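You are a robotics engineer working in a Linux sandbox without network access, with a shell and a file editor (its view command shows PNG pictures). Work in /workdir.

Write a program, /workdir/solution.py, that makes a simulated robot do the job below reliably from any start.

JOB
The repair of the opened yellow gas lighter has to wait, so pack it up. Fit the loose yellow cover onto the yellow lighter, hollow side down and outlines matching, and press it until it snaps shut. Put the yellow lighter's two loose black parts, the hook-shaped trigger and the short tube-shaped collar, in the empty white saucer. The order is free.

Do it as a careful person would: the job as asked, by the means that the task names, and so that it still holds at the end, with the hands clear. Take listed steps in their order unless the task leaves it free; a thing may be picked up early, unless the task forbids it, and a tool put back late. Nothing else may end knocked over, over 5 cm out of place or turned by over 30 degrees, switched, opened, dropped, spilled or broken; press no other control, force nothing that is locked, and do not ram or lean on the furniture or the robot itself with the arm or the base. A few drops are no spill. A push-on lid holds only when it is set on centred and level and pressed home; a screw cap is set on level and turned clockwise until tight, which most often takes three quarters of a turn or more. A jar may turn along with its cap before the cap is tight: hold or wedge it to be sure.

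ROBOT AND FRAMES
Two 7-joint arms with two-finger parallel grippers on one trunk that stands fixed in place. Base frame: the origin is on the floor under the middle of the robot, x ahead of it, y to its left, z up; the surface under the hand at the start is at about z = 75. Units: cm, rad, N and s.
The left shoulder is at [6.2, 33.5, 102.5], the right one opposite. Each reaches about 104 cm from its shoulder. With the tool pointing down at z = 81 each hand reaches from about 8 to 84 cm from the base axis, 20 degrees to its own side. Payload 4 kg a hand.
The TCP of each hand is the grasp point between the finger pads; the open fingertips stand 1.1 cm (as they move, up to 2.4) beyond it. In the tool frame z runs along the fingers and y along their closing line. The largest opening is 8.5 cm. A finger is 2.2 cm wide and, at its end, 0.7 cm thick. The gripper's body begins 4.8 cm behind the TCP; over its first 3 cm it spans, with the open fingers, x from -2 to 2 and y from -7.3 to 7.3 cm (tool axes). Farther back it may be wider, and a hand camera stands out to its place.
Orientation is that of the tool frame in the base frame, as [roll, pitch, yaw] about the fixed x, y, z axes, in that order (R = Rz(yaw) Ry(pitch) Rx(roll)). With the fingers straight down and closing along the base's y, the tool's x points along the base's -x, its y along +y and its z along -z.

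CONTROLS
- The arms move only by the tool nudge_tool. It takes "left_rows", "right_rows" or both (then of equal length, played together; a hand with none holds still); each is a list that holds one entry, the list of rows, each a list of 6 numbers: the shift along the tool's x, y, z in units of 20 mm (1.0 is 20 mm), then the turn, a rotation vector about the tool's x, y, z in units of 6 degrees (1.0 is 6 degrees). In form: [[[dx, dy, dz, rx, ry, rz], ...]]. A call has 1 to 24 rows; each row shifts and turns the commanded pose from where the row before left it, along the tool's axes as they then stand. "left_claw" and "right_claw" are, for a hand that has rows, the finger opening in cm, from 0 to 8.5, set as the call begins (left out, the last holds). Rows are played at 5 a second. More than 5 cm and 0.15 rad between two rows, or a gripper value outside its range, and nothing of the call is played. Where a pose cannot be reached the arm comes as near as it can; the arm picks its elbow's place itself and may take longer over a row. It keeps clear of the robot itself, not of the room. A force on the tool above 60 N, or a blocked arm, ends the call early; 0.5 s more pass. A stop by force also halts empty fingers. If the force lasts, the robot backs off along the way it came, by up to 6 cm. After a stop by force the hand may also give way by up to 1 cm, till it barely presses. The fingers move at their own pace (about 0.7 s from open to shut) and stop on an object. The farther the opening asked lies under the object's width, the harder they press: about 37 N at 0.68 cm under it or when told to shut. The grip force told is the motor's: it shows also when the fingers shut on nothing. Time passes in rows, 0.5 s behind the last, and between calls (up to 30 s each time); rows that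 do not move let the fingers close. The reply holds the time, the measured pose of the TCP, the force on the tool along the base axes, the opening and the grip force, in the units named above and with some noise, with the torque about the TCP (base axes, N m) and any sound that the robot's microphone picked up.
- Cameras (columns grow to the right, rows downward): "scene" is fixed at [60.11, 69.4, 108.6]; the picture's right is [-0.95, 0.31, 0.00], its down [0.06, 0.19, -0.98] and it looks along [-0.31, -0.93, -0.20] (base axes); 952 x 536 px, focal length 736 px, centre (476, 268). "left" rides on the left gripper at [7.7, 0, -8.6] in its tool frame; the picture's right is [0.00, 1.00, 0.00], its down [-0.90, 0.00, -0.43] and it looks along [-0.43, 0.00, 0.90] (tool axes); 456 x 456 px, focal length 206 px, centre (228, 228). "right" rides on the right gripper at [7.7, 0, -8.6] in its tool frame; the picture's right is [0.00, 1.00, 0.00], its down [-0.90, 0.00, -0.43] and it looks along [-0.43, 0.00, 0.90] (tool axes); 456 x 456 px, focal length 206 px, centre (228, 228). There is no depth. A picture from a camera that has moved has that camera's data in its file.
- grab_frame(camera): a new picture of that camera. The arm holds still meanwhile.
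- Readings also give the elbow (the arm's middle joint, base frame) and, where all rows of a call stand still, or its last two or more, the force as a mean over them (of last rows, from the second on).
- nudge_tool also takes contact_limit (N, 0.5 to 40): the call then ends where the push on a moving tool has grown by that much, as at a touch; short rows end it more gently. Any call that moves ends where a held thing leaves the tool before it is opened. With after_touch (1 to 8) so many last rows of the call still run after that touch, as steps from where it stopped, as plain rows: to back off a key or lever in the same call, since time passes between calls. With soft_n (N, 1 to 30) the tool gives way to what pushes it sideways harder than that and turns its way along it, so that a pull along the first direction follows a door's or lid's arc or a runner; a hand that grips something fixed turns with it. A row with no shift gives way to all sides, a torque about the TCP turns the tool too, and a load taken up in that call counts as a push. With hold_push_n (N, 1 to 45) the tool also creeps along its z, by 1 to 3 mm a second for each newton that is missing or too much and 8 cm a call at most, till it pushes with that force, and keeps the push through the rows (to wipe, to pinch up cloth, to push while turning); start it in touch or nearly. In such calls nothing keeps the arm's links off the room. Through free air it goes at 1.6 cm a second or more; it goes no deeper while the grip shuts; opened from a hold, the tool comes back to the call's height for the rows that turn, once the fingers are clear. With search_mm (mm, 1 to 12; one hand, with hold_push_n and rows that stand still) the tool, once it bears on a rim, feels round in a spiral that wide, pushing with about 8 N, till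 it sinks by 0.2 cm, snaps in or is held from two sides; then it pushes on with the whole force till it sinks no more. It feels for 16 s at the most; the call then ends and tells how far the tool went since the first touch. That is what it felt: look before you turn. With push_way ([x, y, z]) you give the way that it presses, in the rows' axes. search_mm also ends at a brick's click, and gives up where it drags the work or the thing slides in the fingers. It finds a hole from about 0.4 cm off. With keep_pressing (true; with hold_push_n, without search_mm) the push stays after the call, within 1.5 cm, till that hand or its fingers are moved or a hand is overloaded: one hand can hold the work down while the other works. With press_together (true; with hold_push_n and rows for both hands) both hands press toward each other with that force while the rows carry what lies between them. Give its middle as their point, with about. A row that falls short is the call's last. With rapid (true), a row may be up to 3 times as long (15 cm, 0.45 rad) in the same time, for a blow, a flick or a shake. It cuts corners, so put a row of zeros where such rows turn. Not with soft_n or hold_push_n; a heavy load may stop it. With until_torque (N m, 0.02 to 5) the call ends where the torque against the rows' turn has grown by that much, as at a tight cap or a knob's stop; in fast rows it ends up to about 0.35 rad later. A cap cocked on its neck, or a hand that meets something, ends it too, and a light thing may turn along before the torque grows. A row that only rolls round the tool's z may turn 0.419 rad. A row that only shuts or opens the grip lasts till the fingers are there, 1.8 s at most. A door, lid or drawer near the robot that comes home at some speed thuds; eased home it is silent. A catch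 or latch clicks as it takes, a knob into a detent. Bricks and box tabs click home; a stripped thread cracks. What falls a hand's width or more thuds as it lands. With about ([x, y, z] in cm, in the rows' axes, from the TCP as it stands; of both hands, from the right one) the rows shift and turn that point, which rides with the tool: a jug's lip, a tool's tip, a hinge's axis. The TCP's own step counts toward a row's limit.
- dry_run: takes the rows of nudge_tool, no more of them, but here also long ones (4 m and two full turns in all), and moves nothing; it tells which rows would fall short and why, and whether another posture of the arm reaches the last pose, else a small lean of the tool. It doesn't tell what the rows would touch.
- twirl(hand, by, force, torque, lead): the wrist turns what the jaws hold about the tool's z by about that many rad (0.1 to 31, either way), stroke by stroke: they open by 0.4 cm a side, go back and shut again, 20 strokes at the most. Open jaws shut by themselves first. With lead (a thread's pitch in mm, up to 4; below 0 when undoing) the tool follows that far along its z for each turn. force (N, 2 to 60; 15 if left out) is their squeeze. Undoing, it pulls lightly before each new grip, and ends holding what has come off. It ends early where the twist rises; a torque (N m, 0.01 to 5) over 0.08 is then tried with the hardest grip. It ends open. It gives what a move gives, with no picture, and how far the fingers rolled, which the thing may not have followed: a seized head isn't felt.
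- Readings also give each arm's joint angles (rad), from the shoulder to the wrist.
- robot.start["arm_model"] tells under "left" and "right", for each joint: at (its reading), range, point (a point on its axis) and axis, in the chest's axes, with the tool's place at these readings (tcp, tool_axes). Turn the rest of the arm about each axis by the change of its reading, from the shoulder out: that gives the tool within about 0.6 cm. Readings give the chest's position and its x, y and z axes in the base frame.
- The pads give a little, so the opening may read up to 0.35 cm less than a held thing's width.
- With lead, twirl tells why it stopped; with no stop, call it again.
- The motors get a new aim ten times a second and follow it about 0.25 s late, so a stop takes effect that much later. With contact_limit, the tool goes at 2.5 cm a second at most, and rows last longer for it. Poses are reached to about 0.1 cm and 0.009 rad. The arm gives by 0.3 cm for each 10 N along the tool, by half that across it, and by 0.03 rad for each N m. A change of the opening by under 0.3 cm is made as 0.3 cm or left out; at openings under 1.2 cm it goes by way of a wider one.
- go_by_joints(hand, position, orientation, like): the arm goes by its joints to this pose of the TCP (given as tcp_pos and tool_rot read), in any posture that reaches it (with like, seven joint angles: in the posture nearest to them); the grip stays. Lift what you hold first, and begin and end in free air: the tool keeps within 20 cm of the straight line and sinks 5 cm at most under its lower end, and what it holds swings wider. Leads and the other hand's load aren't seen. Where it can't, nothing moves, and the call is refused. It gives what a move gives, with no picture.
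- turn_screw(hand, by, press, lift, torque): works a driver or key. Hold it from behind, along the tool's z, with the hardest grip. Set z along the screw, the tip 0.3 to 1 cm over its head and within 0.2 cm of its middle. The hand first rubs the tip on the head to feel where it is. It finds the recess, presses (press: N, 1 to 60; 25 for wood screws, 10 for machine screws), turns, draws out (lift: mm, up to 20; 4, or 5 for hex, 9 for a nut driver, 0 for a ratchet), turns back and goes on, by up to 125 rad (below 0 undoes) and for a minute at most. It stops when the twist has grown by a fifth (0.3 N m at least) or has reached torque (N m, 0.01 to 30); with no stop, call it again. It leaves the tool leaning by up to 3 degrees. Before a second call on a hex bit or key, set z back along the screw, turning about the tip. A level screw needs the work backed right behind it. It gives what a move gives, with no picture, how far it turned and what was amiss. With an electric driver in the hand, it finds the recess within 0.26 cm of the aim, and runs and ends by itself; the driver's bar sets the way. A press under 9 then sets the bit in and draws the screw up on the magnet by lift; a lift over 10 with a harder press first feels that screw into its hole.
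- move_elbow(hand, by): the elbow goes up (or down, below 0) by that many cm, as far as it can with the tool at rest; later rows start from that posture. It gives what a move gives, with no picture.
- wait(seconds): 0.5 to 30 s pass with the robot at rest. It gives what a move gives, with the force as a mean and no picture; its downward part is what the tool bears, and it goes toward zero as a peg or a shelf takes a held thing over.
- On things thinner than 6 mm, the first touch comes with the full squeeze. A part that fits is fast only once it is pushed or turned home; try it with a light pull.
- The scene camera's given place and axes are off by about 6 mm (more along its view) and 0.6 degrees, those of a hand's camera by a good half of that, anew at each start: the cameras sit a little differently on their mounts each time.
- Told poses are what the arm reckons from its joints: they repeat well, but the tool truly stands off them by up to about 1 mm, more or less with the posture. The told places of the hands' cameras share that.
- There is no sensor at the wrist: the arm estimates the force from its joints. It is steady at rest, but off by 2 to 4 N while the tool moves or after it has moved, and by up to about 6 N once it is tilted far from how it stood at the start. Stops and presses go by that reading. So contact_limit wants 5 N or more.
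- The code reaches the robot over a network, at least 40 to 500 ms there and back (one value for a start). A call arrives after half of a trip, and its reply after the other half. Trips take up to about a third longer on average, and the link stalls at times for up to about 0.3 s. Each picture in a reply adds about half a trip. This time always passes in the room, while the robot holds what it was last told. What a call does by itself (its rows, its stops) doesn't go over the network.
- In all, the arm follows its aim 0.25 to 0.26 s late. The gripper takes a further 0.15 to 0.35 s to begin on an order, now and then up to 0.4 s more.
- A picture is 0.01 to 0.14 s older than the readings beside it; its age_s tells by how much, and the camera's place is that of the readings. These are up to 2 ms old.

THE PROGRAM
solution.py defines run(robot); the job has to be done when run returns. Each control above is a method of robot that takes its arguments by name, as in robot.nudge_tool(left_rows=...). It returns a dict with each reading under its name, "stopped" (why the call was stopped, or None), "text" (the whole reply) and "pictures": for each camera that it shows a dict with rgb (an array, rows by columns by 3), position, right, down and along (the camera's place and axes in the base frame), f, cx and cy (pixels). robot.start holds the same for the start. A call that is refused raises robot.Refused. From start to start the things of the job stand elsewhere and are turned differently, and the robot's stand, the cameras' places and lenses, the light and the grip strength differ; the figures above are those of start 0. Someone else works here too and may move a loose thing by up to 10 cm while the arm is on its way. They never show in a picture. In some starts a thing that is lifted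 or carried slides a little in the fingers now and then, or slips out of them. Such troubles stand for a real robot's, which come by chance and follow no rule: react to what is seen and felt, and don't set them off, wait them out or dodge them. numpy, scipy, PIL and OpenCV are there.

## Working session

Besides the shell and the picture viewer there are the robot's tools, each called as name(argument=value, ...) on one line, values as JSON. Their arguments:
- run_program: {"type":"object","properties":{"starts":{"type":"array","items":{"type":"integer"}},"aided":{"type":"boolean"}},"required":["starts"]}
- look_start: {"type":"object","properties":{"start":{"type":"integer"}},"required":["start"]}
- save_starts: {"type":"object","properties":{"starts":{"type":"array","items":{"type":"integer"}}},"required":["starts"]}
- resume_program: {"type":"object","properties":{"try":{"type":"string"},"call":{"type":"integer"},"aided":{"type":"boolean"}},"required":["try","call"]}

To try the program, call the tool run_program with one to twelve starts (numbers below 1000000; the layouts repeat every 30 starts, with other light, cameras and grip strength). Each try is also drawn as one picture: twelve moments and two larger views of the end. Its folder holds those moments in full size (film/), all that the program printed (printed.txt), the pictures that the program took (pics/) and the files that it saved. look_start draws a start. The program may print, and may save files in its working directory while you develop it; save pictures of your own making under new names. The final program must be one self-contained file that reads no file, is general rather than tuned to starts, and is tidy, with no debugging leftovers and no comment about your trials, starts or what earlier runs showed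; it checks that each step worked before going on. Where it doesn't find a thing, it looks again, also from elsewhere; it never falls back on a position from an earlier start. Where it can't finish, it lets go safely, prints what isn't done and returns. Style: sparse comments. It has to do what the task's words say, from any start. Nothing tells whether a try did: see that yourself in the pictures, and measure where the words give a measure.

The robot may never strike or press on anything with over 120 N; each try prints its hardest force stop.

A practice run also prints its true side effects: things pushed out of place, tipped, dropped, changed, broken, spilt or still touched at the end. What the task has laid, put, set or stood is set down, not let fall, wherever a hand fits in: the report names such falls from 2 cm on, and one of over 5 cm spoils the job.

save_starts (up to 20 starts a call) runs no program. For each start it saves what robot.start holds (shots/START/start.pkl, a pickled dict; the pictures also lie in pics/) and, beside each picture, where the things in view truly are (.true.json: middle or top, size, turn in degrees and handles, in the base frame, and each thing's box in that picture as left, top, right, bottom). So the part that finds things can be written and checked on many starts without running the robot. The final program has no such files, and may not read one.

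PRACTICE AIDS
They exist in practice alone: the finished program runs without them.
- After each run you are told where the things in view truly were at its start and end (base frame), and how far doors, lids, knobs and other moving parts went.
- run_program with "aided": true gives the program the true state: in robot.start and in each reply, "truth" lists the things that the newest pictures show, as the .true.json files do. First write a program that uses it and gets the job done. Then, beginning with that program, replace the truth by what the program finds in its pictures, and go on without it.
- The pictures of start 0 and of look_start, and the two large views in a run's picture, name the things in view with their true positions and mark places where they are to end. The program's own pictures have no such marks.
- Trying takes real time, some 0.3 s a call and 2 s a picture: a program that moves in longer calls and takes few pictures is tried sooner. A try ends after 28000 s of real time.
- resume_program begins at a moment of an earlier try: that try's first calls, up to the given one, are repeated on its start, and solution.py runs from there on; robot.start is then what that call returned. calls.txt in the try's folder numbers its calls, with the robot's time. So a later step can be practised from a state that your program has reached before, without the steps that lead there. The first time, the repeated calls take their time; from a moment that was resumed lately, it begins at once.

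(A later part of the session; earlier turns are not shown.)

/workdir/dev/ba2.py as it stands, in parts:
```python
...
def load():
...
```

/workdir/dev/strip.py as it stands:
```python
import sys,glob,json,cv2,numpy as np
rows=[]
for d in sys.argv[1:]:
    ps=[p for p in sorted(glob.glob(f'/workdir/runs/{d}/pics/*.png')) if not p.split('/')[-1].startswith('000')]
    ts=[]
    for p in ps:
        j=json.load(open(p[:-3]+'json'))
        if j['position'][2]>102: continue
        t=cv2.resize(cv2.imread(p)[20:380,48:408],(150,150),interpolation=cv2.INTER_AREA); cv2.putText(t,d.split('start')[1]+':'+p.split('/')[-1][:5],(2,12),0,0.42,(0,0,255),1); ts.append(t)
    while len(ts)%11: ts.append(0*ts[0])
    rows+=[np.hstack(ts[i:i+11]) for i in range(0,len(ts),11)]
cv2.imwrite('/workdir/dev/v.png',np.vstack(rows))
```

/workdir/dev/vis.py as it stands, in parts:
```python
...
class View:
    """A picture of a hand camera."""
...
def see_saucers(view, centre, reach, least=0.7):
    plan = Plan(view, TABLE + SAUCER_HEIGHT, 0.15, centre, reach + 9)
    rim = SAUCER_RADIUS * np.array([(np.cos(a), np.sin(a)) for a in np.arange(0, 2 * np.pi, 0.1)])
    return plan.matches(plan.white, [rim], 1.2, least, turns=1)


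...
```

```bash
cd /workdir && sed -n 901,1000p solution.py; ls runs/030_start237 runs/030_start237/pics runs/030_start237/film; tail -40 runs/030_start237/calls.txt | cut -c1-220; python3 dev/strip.py 030_start237
```

```text
                if distance(seen, part) < 2:
                    yield seen
                    break
                part = seen

    def look_at(self, name, part, arm, hand):
        """Looks for a part from right above its grip and, failing that, from higher up."""
        arm.travel(at_height(hand, HOVER), claw=8.5)
        frames, plan = confirm_parts(arm.look(), name, part[:2, 3])
        if not list(self.outside_saucer(frames)):
            frames, plan = confirm_parts(arm.look_down_on(part, 15), name, part[:2, 3])
        return next(self.outside_saucer(frames), None), plan

    def find(self, name):
        """Follows sightings of a part until a close look shows it where it was expected."""
        for part in itertools.chain(self.outside_saucer(self.last_places[name]), self.sightings(name)):
            grip = self.choose_grip(name, part)
            for _ in range(4):
                arm, hand = grip[:2]
                seen, plan = self.look_at(name, part, arm, hand)
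                if seen is None:
                    break
                grip = self.choose_grip(name, seen, plan)
                if grip[0] is arm and distance(seen, part) < 1.5:
                    return grip
                part = seen
        return None

    def pick(self, name, arm, hand, opening, index):
        landing = raised(hand, TABLE - fingertips(hand, opening)[:, 2].min())
        arm.go(at_height(landing, HOVER), claw=opening)
        touched = arm.go(raised(landing, 2.0)) and arm.feel(raised(landing, -0.8), step=0.14)
        if touched and arm.aim[2, 3] < landing[2, 3] + 0.45:
            arm.go(at_height(landing, arm.aim[2, 3] + 0.1 + tip_reach(opening - 1.7) - tip_reach(opening)))
            arm.set_claw(0)
            if arm.holds() and arm.go(raised(arm.aim, 3.4), step=1) and arm.holds():
                return True
        self.misses[name][index] += 1
        arm.release()
        return False

    def lay_in_saucer(self, arm):
        z = arm.aim[2, 3]
        shifts = iter([(-8, 0), (0, 9), (0, -9), (8, 0)])
        shift = (0, 0)
        for _ in range(8):
            hand = self.over_saucer(arm, z)
            camera = (hand @ arm.mount)[:2, 3] - hand[:2, 3]
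            arm.go(pose(*(shift - 0.8 * camera)) @ hand, step=3)
            if not arm.holds():
                break
            view = arm.look()
            saucer = best(see_saucers(view, self.saucer[:2, 3], 12, 0.45))
            if saucer is None:
                shift = next(shifts, None)
                if shift is None:
                    break
                continue
            moved, self.saucer, shift = distance(saucer, self.saucer), saucer, (0, 0)
            if moved < 2:
                arm.go(self.free_spot(arm, view, z), step=2)
                break
        arm.let_go()

    def free_spot(self, arm, view, z):
        """A hand pose near the saucer's middle that keeps part and fingers off what lies there."""
        plan = Plan(view, TABLE + 1.0, 0.15, self.saucer[:2, 3], 9)
        taken = plan.dark * plan.seen * plan.within(self.saucer, 5.5)
        centred = self.over_saucer(arm, z)
        centred = pose(*(1.9 * centred[:2, 2])) @ centred
        half = arm.opening / 2 + 1.3
        options = []
        for x, y in itertools.product(np.arange(-2, 2.1, 0.5), np.arange(-3, 3.1, 0.5)):
            level = pose(*self.saucer[:2, 3], 0, angles(centred)[0]) @ pose(x, y)
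            overlap = taken[plan.box(level, (-2.3, 2.3), (-half, half))].sum() * plan.cell ** 2
            cost = 2 * overlap + abs(np.hypot(x, y) - 1.5) + 0.5 * abs(x)
            options.append((cost, pose(*(level[:2, 3] - self.saucer[:2, 3])) @ centred))
        return min(options, key=lambda option: option[0])[1]


def run(robot):
    body = Body(robot)
    survey = Survey(body)
    closed, missing = False, list(PART_SHAPES)
    try:
        closed = CoverJob(body, survey).run()
        missing = PartsJob(body, survey).run()
    except robot.Refused as refusal:
        print(f'The robot refused a move: {refusal}')
    for arm in body.arms:
        if arm.holds():
            arm.put_down()
        arm.park()
    if not closed:
        print("Not done: the cover isn't snapped onto the lighter.")
    for name in missing:
        print(f"Not done: the {name} isn't in the saucer.")
runs/030_start237:
calls.txt
film
film.png
pics
printed.txt
solution.py

runs/030_start237/film:
00_0s.png
01_13s.png
02_33s.png
03_49s.png
04_61s.png
05_74s.png
06_91s.png
07_110s.png
08_124s.png
09_140s.png
10_171s.png
11_184s.png

runs/030_start237/pics:
000_left.json
000_left.png
000_right.json
000_right.png
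000_scene.json
000_scene.png
010_left.json
010_left.png
012_left.json
012_left.png
017_right.json
017_right.png
020_right.json
020_right.png
022_right.json
022_right.png
024_right.json
024_right.png
030_left.json
030_left.png
033_left.json
033_left.png
035_left.json
035_left.png
045_left.json
045_left.png
047_left.json
047_left.png
056_left.json
056_left.png
062_right.json
062_right.png
065_right.json
065_right.png
067_right.json
067_right.png
081_right.json
081_right.png
086_left.json
086_left.png
088_left.json
088_left.png
093_right.json
093_right.png
095_right.json
095_right.png
097_right.json
097_right.png
099_right.json
099_right.png
102_right.json
102_right.png
104_right.json
104_right.png
113_right.json
113_right.png
120_right.json
120_right.png
62 126.9 s nudge_tool
63 127.0 s grab_frame
64 128.2 s nudge_tool
65 131.3 s nudge_tool
66 133.6 s nudge_tool
67 133.7 s grab_frame
68 134.8 s nudge_tool
69 134.9 s grab_frame
70 135.7 s nudge_tool
71 137.5 s nudge_tool
72 139.9 s nudge_tool
73 140.0 s grab_frame
74 141.7 s nudge_tool
75 141.8 s grab_frame
76 143.5 s nudge_tool
77 143.6 s grab_frame
78 144.8 s nudge_tool
79 144.8 s grab_frame
80 151.7 s nudge_tool
81 151.7 s grab_frame
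82 154.2 s nudge_tool
83 154.3 s grab_frame
84 156.7 s nudge_tool
85 157.6 s nudge_tool
86 161.7 s nudge_tool
87 162.5 s nudge_tool
88 164.8 s nudge_tool
89 166.1 s nudge_tool
90 169.6 s nudge_tool
91 169.6 s grab_frame
92 171.1 s nudge_tool
93 174.4 s nudge_tool
94 176.4 s nudge_tool
95 177.1 s nudge_tool
96 178.8 s nudge_tool
97 178.8 s grab_frame
98 179.7 s nudge_tool
99 180.4 s nudge_tool
100 181.2 s nudge_tool
101 183.7 s nudge_tool
```

View /workdir/dev/v.png

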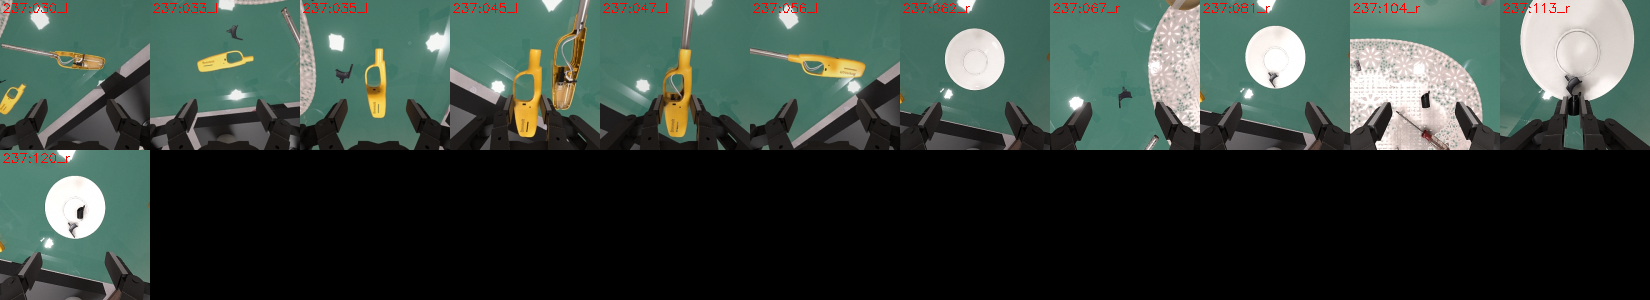

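```bash
cd /workdir && sed -n 40,62p runs/030_start237/calls.txt | cut -c1-200; python3 - <<'E'
import cv2,numpy as np
d='runs/030_start237/'
a=cv2.imread(d+'pics/081_right.png');b=cv2.imread(d+'pics/113_right.png');c=cv2.imread(d+'pics/120_right.png')
top=np.hstack([a,b,c])
f=[cv2.imread(d+'film/'+n) for n in ('07_110s.png','08_124s.png')]
print([x.shape for x in f])
f=[cv2.resize(x,(684,int(684*x.shape[0]/x.shape[1]))) for x in f]
cv2.imwrite('dev/v.png',np.vstack([top,np.hstack(f)]))
E
```

```text
40 76.9 s nudge_tool
41 78.9 s nudge_tool
42 79.8 s nudge_tool
43 82.8 s nudge_tool
44 82.9 s grab_frame
45 85.4 s nudge_tool
46 88.3 s nudge_tool
47 91.4 s nudge_tool
48 91.5 s grab_frame
49 103.7 s nudge_tool
50 103.7 s grab_frame
51 106.5 s nudge_tool
52 106.6 s grab_frame
53 108.8 s nudge_tool
54 109.7 s nudge_tool
55 114.0 s nudge_tool
56 114.7 s nudge_tool
57 116.9 s nudge_tool
58 118.3 s nudge_tool
59 122.3 s nudge_tool
60 124.5 s nudge_tool
61 125.2 s nudge_tool
62 126.9 s nudge_tool
[(400, 640, 3), (400, 640, 3)]
```

View /workdir/dev/v.png

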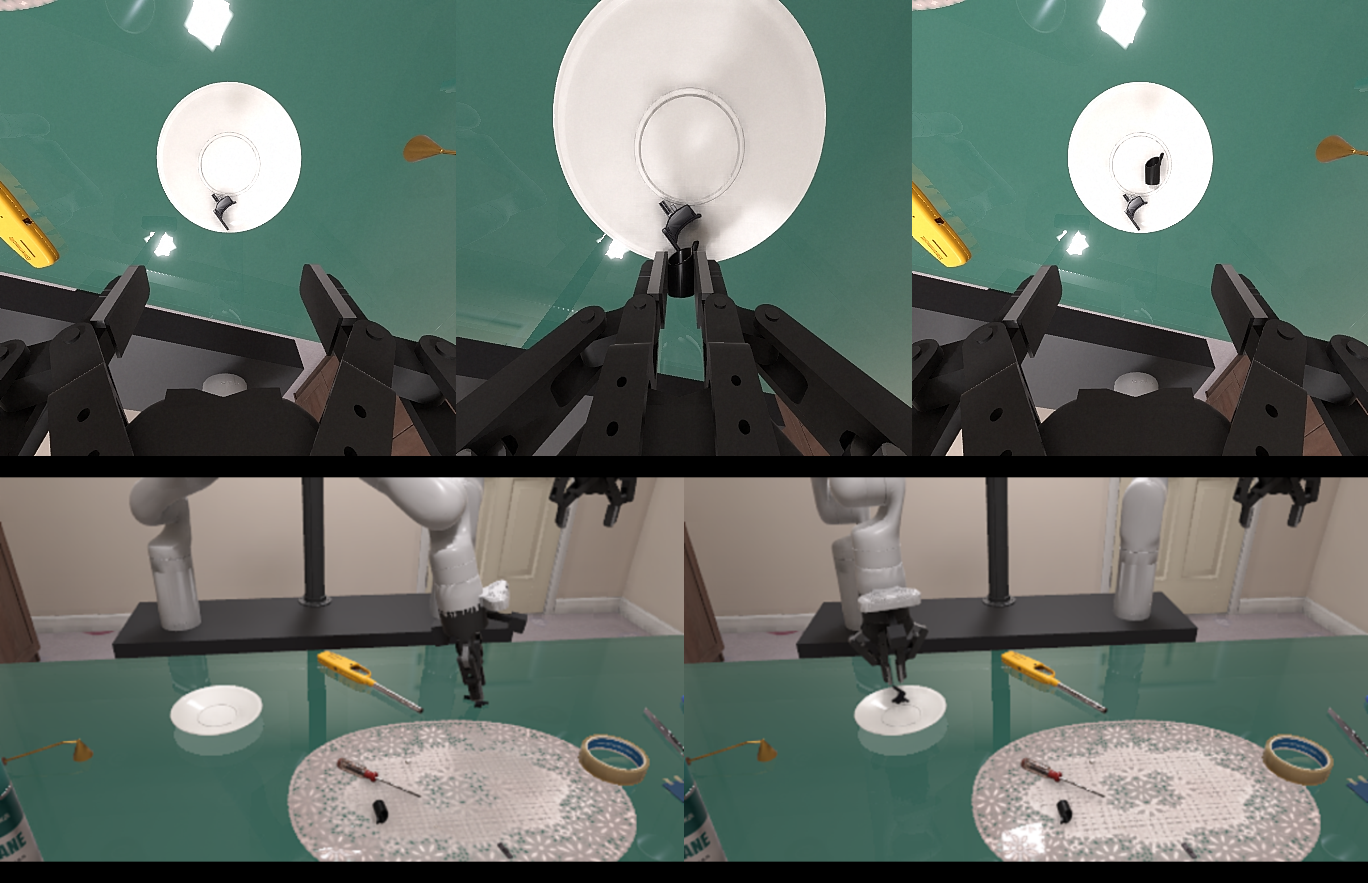

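```bash
cd /workdir && cat > solution.py <<'E'
def run(robot):
    print(robot.start['text'])
    print({k: v for k, v in robot.start.items() if k.startswith('right_') or k in ('stopped', 'heard', 'time')})
    robot.grab_frame(camera='right')
    robot.grab_frame(camera='scene')
E
```

```text
(no output)
```

resume_program(try="030_start237", call=59)

```text
start 237: the program ran to its end; ended at 123 s after 2 calls; force stops 0; side effects: none; picture: runs/031_start237/film.png
truly, at the start (base frame, cm): gas lighter middle [40.2, 7.3, 75.7], turned 34.0 degrees; lighter trigger middle [48.8, 25.0, 75.4], turned 147.0 degrees; parts saucer middle [48.9, -19.8, 76.0], turned -74.0 degrees; lighter collar middle [74.0, 3.4, 75.9], turned -174.0 degrees; lighter cover middle [42.5, 28.7, 75.5], turned -90.0 degrees; small screwdriver middle [67.5, 4.3, 75.8], turned 51.0 degrees; yellow lighter flame lever middle [35.0, 1.7, 75.9], turned to 0.0 degrees (shut -14.0, open 14.0); yellow lighter gas lever middle [35.0, 3.3, 76.1], slid to -0.0 (shut 0.0, open 0.4); ignition wire middle [37.9, 6.0, 76.1]; gas hose middle [37.5, 5.3, 75.6]; yellow lighter igniter button middle [35.4, 4.8, 75.9], slid to -0.0 (shut 0.0, open 0.4); tape roll middle [67.2, 39.5, 76.3], turned -70.0 degrees; nozzle insulator middle [63.7, 9.5, 75.4], turned -62.0 degrees; can cap middle [80.0, -38.0, 91.1], turned 110.0 degrees; tweezers middle [60.5, 52.6, 75.4], turned -8.0 degrees; tweezer arm middle [60.0, 53.1, 75.4], turned to -0.0 degrees (shut 0.0, open 4.0)
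truly, at the end (base frame, cm): gas lighter middle [40.2, 7.3, 75.7], turned 35.0 degrees; lighter trigger middle [44.3, -20.9, 76.6], turned 130.0 degrees; parts saucer middle [48.9, -19.8, 76.0], turned -74.0 degrees; lighter collar middle [74.0, 3.4, 75.9], turned -174.0 degrees; yellow lighter flame lever middle [35.0, 1.7, 75.9], turned to 0.0 degrees (shut -14.0, open 14.0); lighter cover middle [35.5, 4.0, 76.4], turned 35.0 degrees; yellow lighter gas lever middle [35.0, 3.3, 76.1], slid to -0.0 (shut 0.0, open 0.4); ignition wire middle [37.9, 6.0, 76.1]; candle snuffer middle [58.6, -46.7, 76.6], turned -78.0 degrees; small screwdriver middle [67.5, 4.3, 75.8], turned 51.0 degrees; nozzle insulator middle [63.7, 9.5, 75.4], turned -62.0 degrees; tweezers middle [60.5, 52.6, 75.4], turned -8.0 degrees; tweezer arm middle [60.0, 53.1, 75.4], turned to -0.0 degrees (shut 0.0, open 4.0); pliers middle [59.8, 61.2, 75.8], turned -22.0 degrees; butane can middle [80.0, -38.0, 82.8], turned 110.0 degrees; can cap middle [80.0, -38.0, 91.1], turned 110.0 degrees
truly, parts that move: yellow lighter flame lever turns from -14 (shut) to 14 (open) degrees: 0 at the start, 0 to 0 on the way, 0 at the end; yellow lighter gas lever slides from 0 (shut) to 4 (open) mm: -0 at the start, -0 to -0 on the way, -0 at the end; yellow lighter igniter button slides from 0 (shut) to 4 (open) mm: -0 at the start, -0 to -0 on the way, -0 at the end; tweezer arm turns from 0 (shut) to 4 (open) degrees: -0 at the start, -0 to -0 on the way, -0 at the end
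time: 122.3
left_tcp_pos: [32.11, 48.09, 102.98]
left_tool_rot: [-3.14, 0.0, 0.002]
left_contact_force: [0.2, -0.2, -1.0]
left_ft_torque: [0.01, 0.01, 0.08]
left_opening: 8.51
left_finger_force: 0.1
left_joint angles: [-1.112, 0.035, -0.599, 1.887, 0.023, 1.225, 0.504]
left_elbow: [5.89, 34.29, 144.5]
right_tcp_pos: [42.86, -21.21, 81.13]
right_tool_rot: [-3.141, 0.002, 0.317]
right_contact_force: [-0.8, -1.0, 1.1]
right_ft_torque: [0.14, -0.02, 0.01]
right_opening: 0.0
right_finger_force: 24.7
right_joint angles: [0.168, 0.557, -0.192, 2.019, 0.185, 0.583, -0.168]
right_elbow: [27.91, -29.91, 138.29]
right joints allow a turn about the tool's z of: [4.189, -4.189]
chest position: [0.0, -0.02, 102.48]
chest axes: [[1.0, 0.0, 0.0], [0.0, 1.0, 0.0], [0.0, 0.0, 1.0]]
stopped in row 16 (right hand): the held thing left the tool; the commanded pose is now the measured one
{'stopped': 'stopped in row 16 (right hand): the held thing left the tool; the commanded pose is now the measured one', 'time': 122.3, 'right_tcp_pos': [42.86, -21.21, 81.13], 'right_tool_rot': [-3.141, 0.002, 0.317], 'right_contact_force': [-0.8, -1.0, 1.1], 'right_ft_torque': [0.14, -0.02, 0.01], 'right_opening': 0.0, 'right_finger_force': 24.7, 'right_joint angles': [0.168, 0.557, -0.192, 2.019, 0.185, 0.583, -0.168], 'right_elbow': [27.91, -29.91, 138.29]}
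```

```bash
cd /workdir && cp dev/final_v2.py solution.py && ls -t runs | head -3
```

```text
031_start237
030_start217
030_start214
```

```bash
cd /workdir && cmp solution.py dev/final_v2.py && echo same; python3 dev/strip.py 030_start211 030_start214 030_start217 030_start224 030_start232 030_start236; wc -l runs/030_*/calls.txt
```

```text
same
  109 runs/030_start211/calls.txt
  105 runs/030_start213/calls.txt
  140 runs/030_start214/calls.txt
  138 runs/030_start217/calls.txt
  103 runs/030_start218/calls.txt
  125 runs/030_start224/calls.txt
  102 runs/030_start225/calls.txt
  122 runs/030_start232/calls.txt
  103 runs/030_start234/calls.txt
  126 runs/030_start236/calls.txt
  101 runs/030_start237/calls.txt
  105 runs/030_start240/calls.txt
 1379 total
```

View /workdir/dev/v.png

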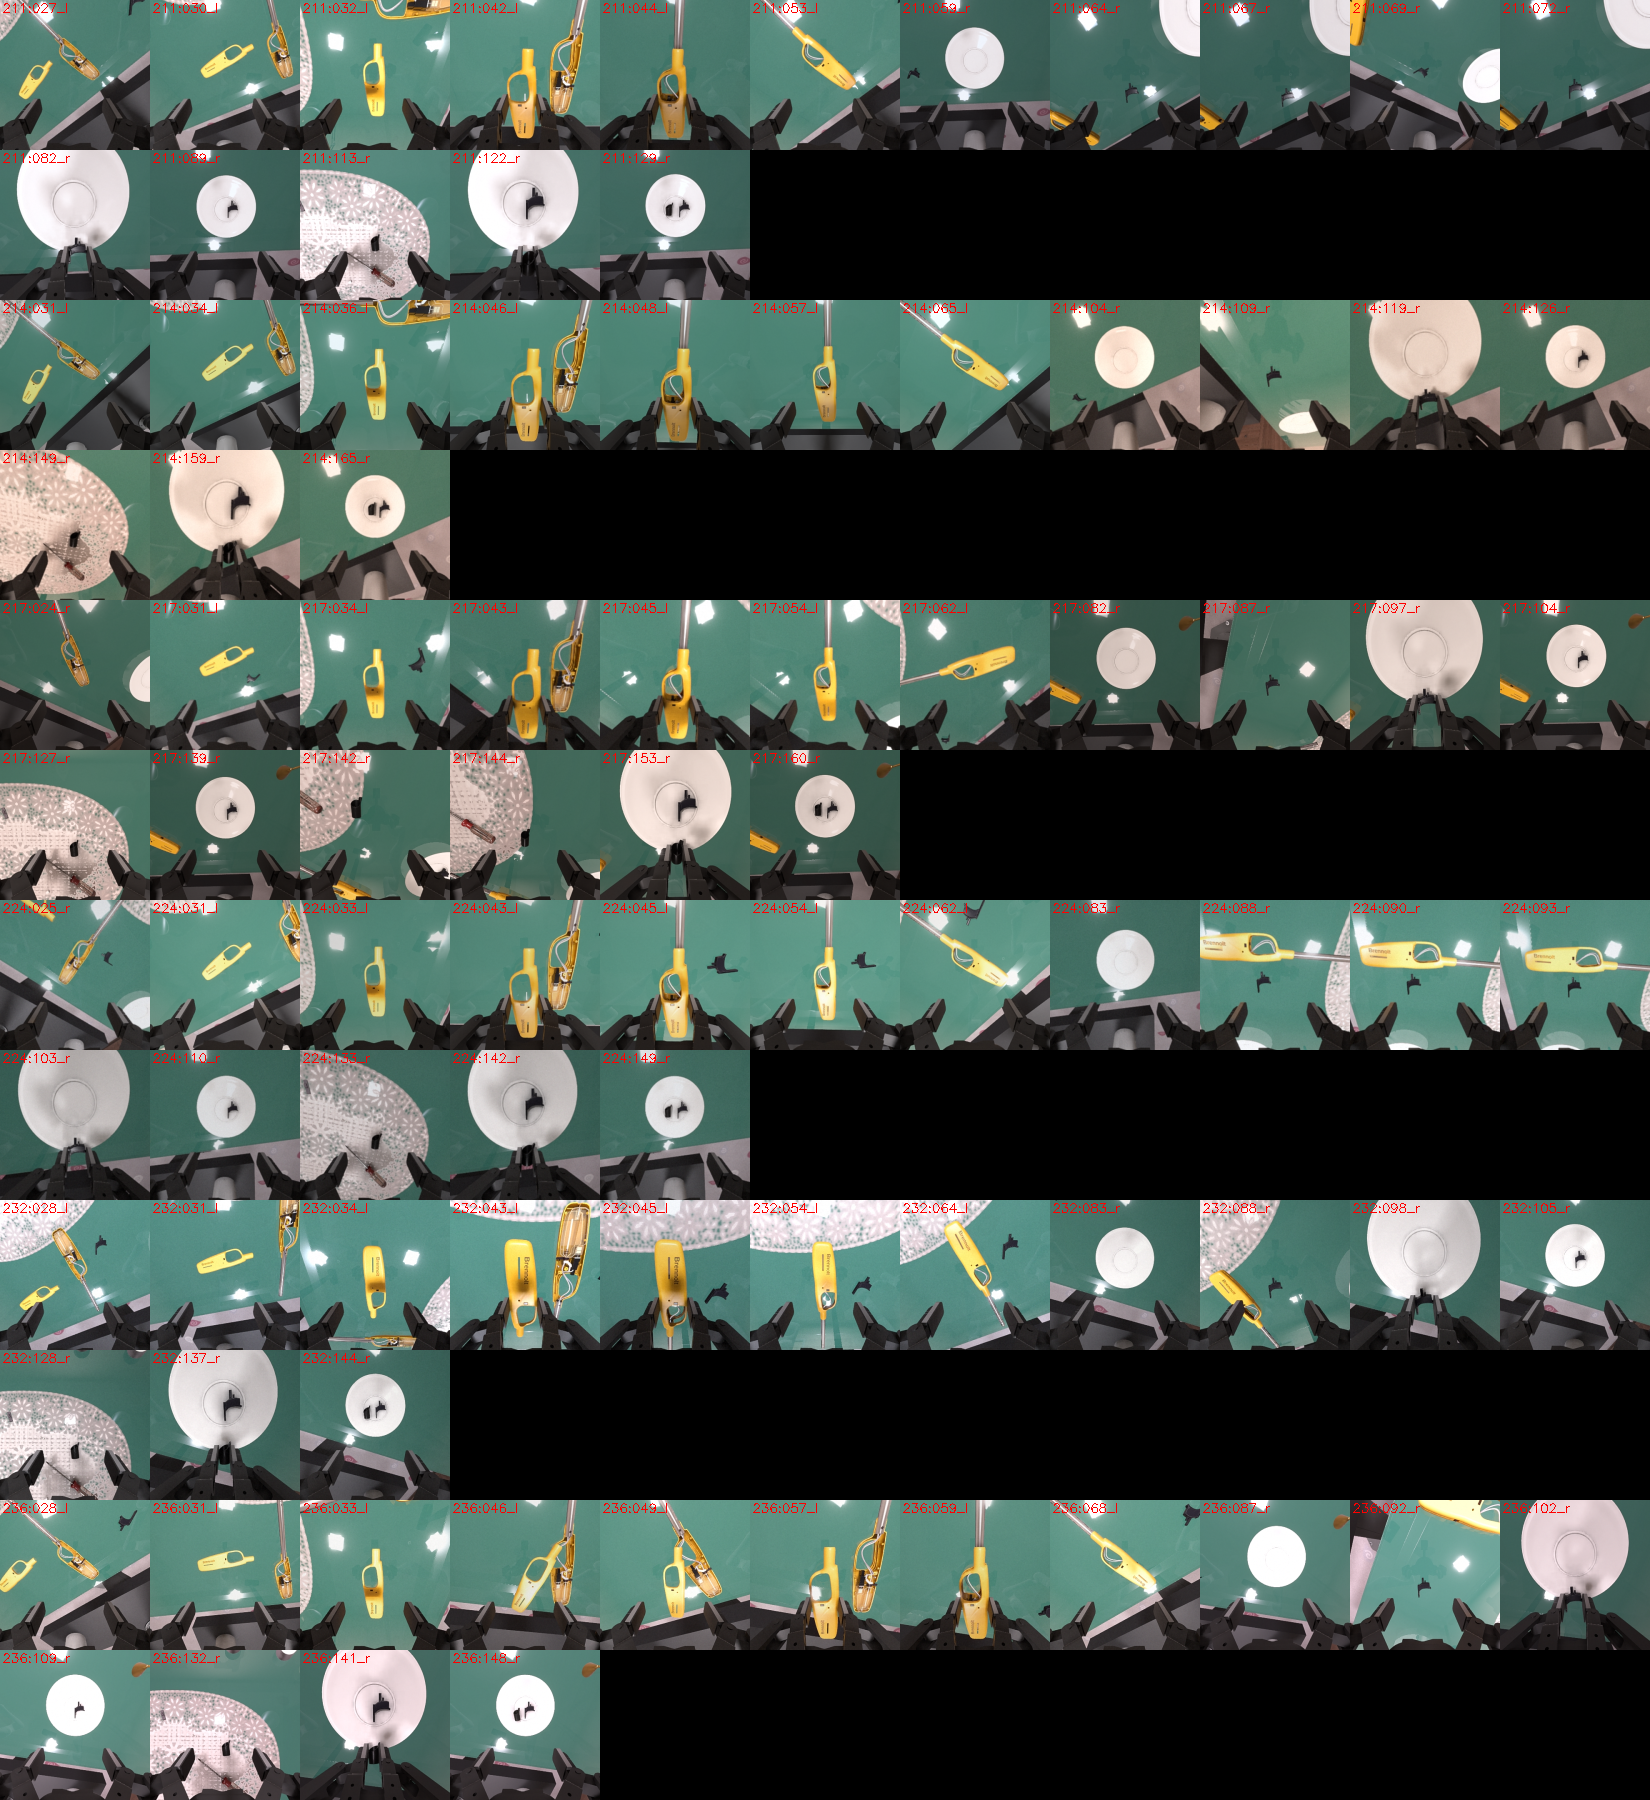

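```bash
cd /workdir && python3 - <<'E'
import cv2,numpy as np,glob,json,importlib.util
spec=importlib.util.spec_from_file_location('s','solution.py');S=importlib.util.module_from_spec(spec);spec.loader.exec_module(S)
ts=[]
for p in sorted(glob.glob('runs/030_start214/pics/*.png')):
    n=int(p.split('/')[-1][:3])
    if not 66<=n<=104: continue
    j=json.load(open(p[:-3]+'json'))
    im=cv2.imread(p); j['rgb']=im[...,::-1]
    v=S.View(j,8.5)
    c=v.position[:2]+15*v.axes[:2,2]
    f=S.see_saucers(v,c,32,0.3)
    print(p.split('/')[-1],np.round(v.position,1),round(float(v.table_level)),[(round(float(s),2),np.round(fr[:2,3],1).tolist()) for s,fr in f[:3]])
    t=cv2.resize(im,(300,300),interpolation=cv2.INTER_AREA);cv2.putText(t,p.split('/')[-1][:5],(2,14),0,0.5,(0,0,255),1);ts.append(t)
while len(ts)%5: ts.append(0*ts[0])
cv2.imwrite('dev/v.png',np.vstack([np.hstack(ts[i:i+5]) for i in range(0,len(ts),5)]))
E
```

```text
068_left.png [ 41.5  27.4 113.6] 129 [(0.32, [54.1, -6.4])]
070_left.png [ 41.4  35.5 113.7] 123 [(0.32, [60.3, 16.5]), (0.31, [52.8, -1.7])]
076_right.png [ 41.1 -10.8 113.5] 134 [(0.43, [33.1, -46.2]), (0.34, [58.2, -15.5])]
078_right.png [ 41.4  -2.7 113.5] 134 [(0.35, [62.7, -16.3]), (0.35, [54.9, -6.7]), (0.31, [33.1, -43.3])]
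081_right.png [ 54.4   5.2 115.1] 129 [(0.3, [68.6, -16.2])]
083_right.png [ 54.6  13.3 115. ] 120 [(0.33, [66.4, -18.4]), (0.3, [55.6, -6.2])]
088_left.png [ 41.1   0.7 113.6] 128 [(0.33, [58.0, 12.1])]
090_left.png [ 41.5   8.5 113.7] 133 [(0.38, [56.5, 12.8])]
095_right.png [ 41.4 -37.4 113.5] 135 [(0.97, [31.4, -46.5]), (0.37, [54.5, -8.3]), (0.32, [61.2, -18.3])]
097_right.png [ 41.2 -29.4 113.5] 131 [(0.94, [31.5, -46.5]), (0.3, [53.7, -9.2]), (0.3, [53.7, 6.9])]
100_right.png [ 54.4 -21.4 115. ] 135 [(0.33, [69.3, 13.4]), (0.32, [32.8, -45.2])]
102_right.png [ 54.4 -13.4 115. ] 138 [(0.33, [69.5, 13.6])]
104_right.png [ 34.6 -48.2  99.6] 116 [(0.99, [31.5, -46.4])]
```

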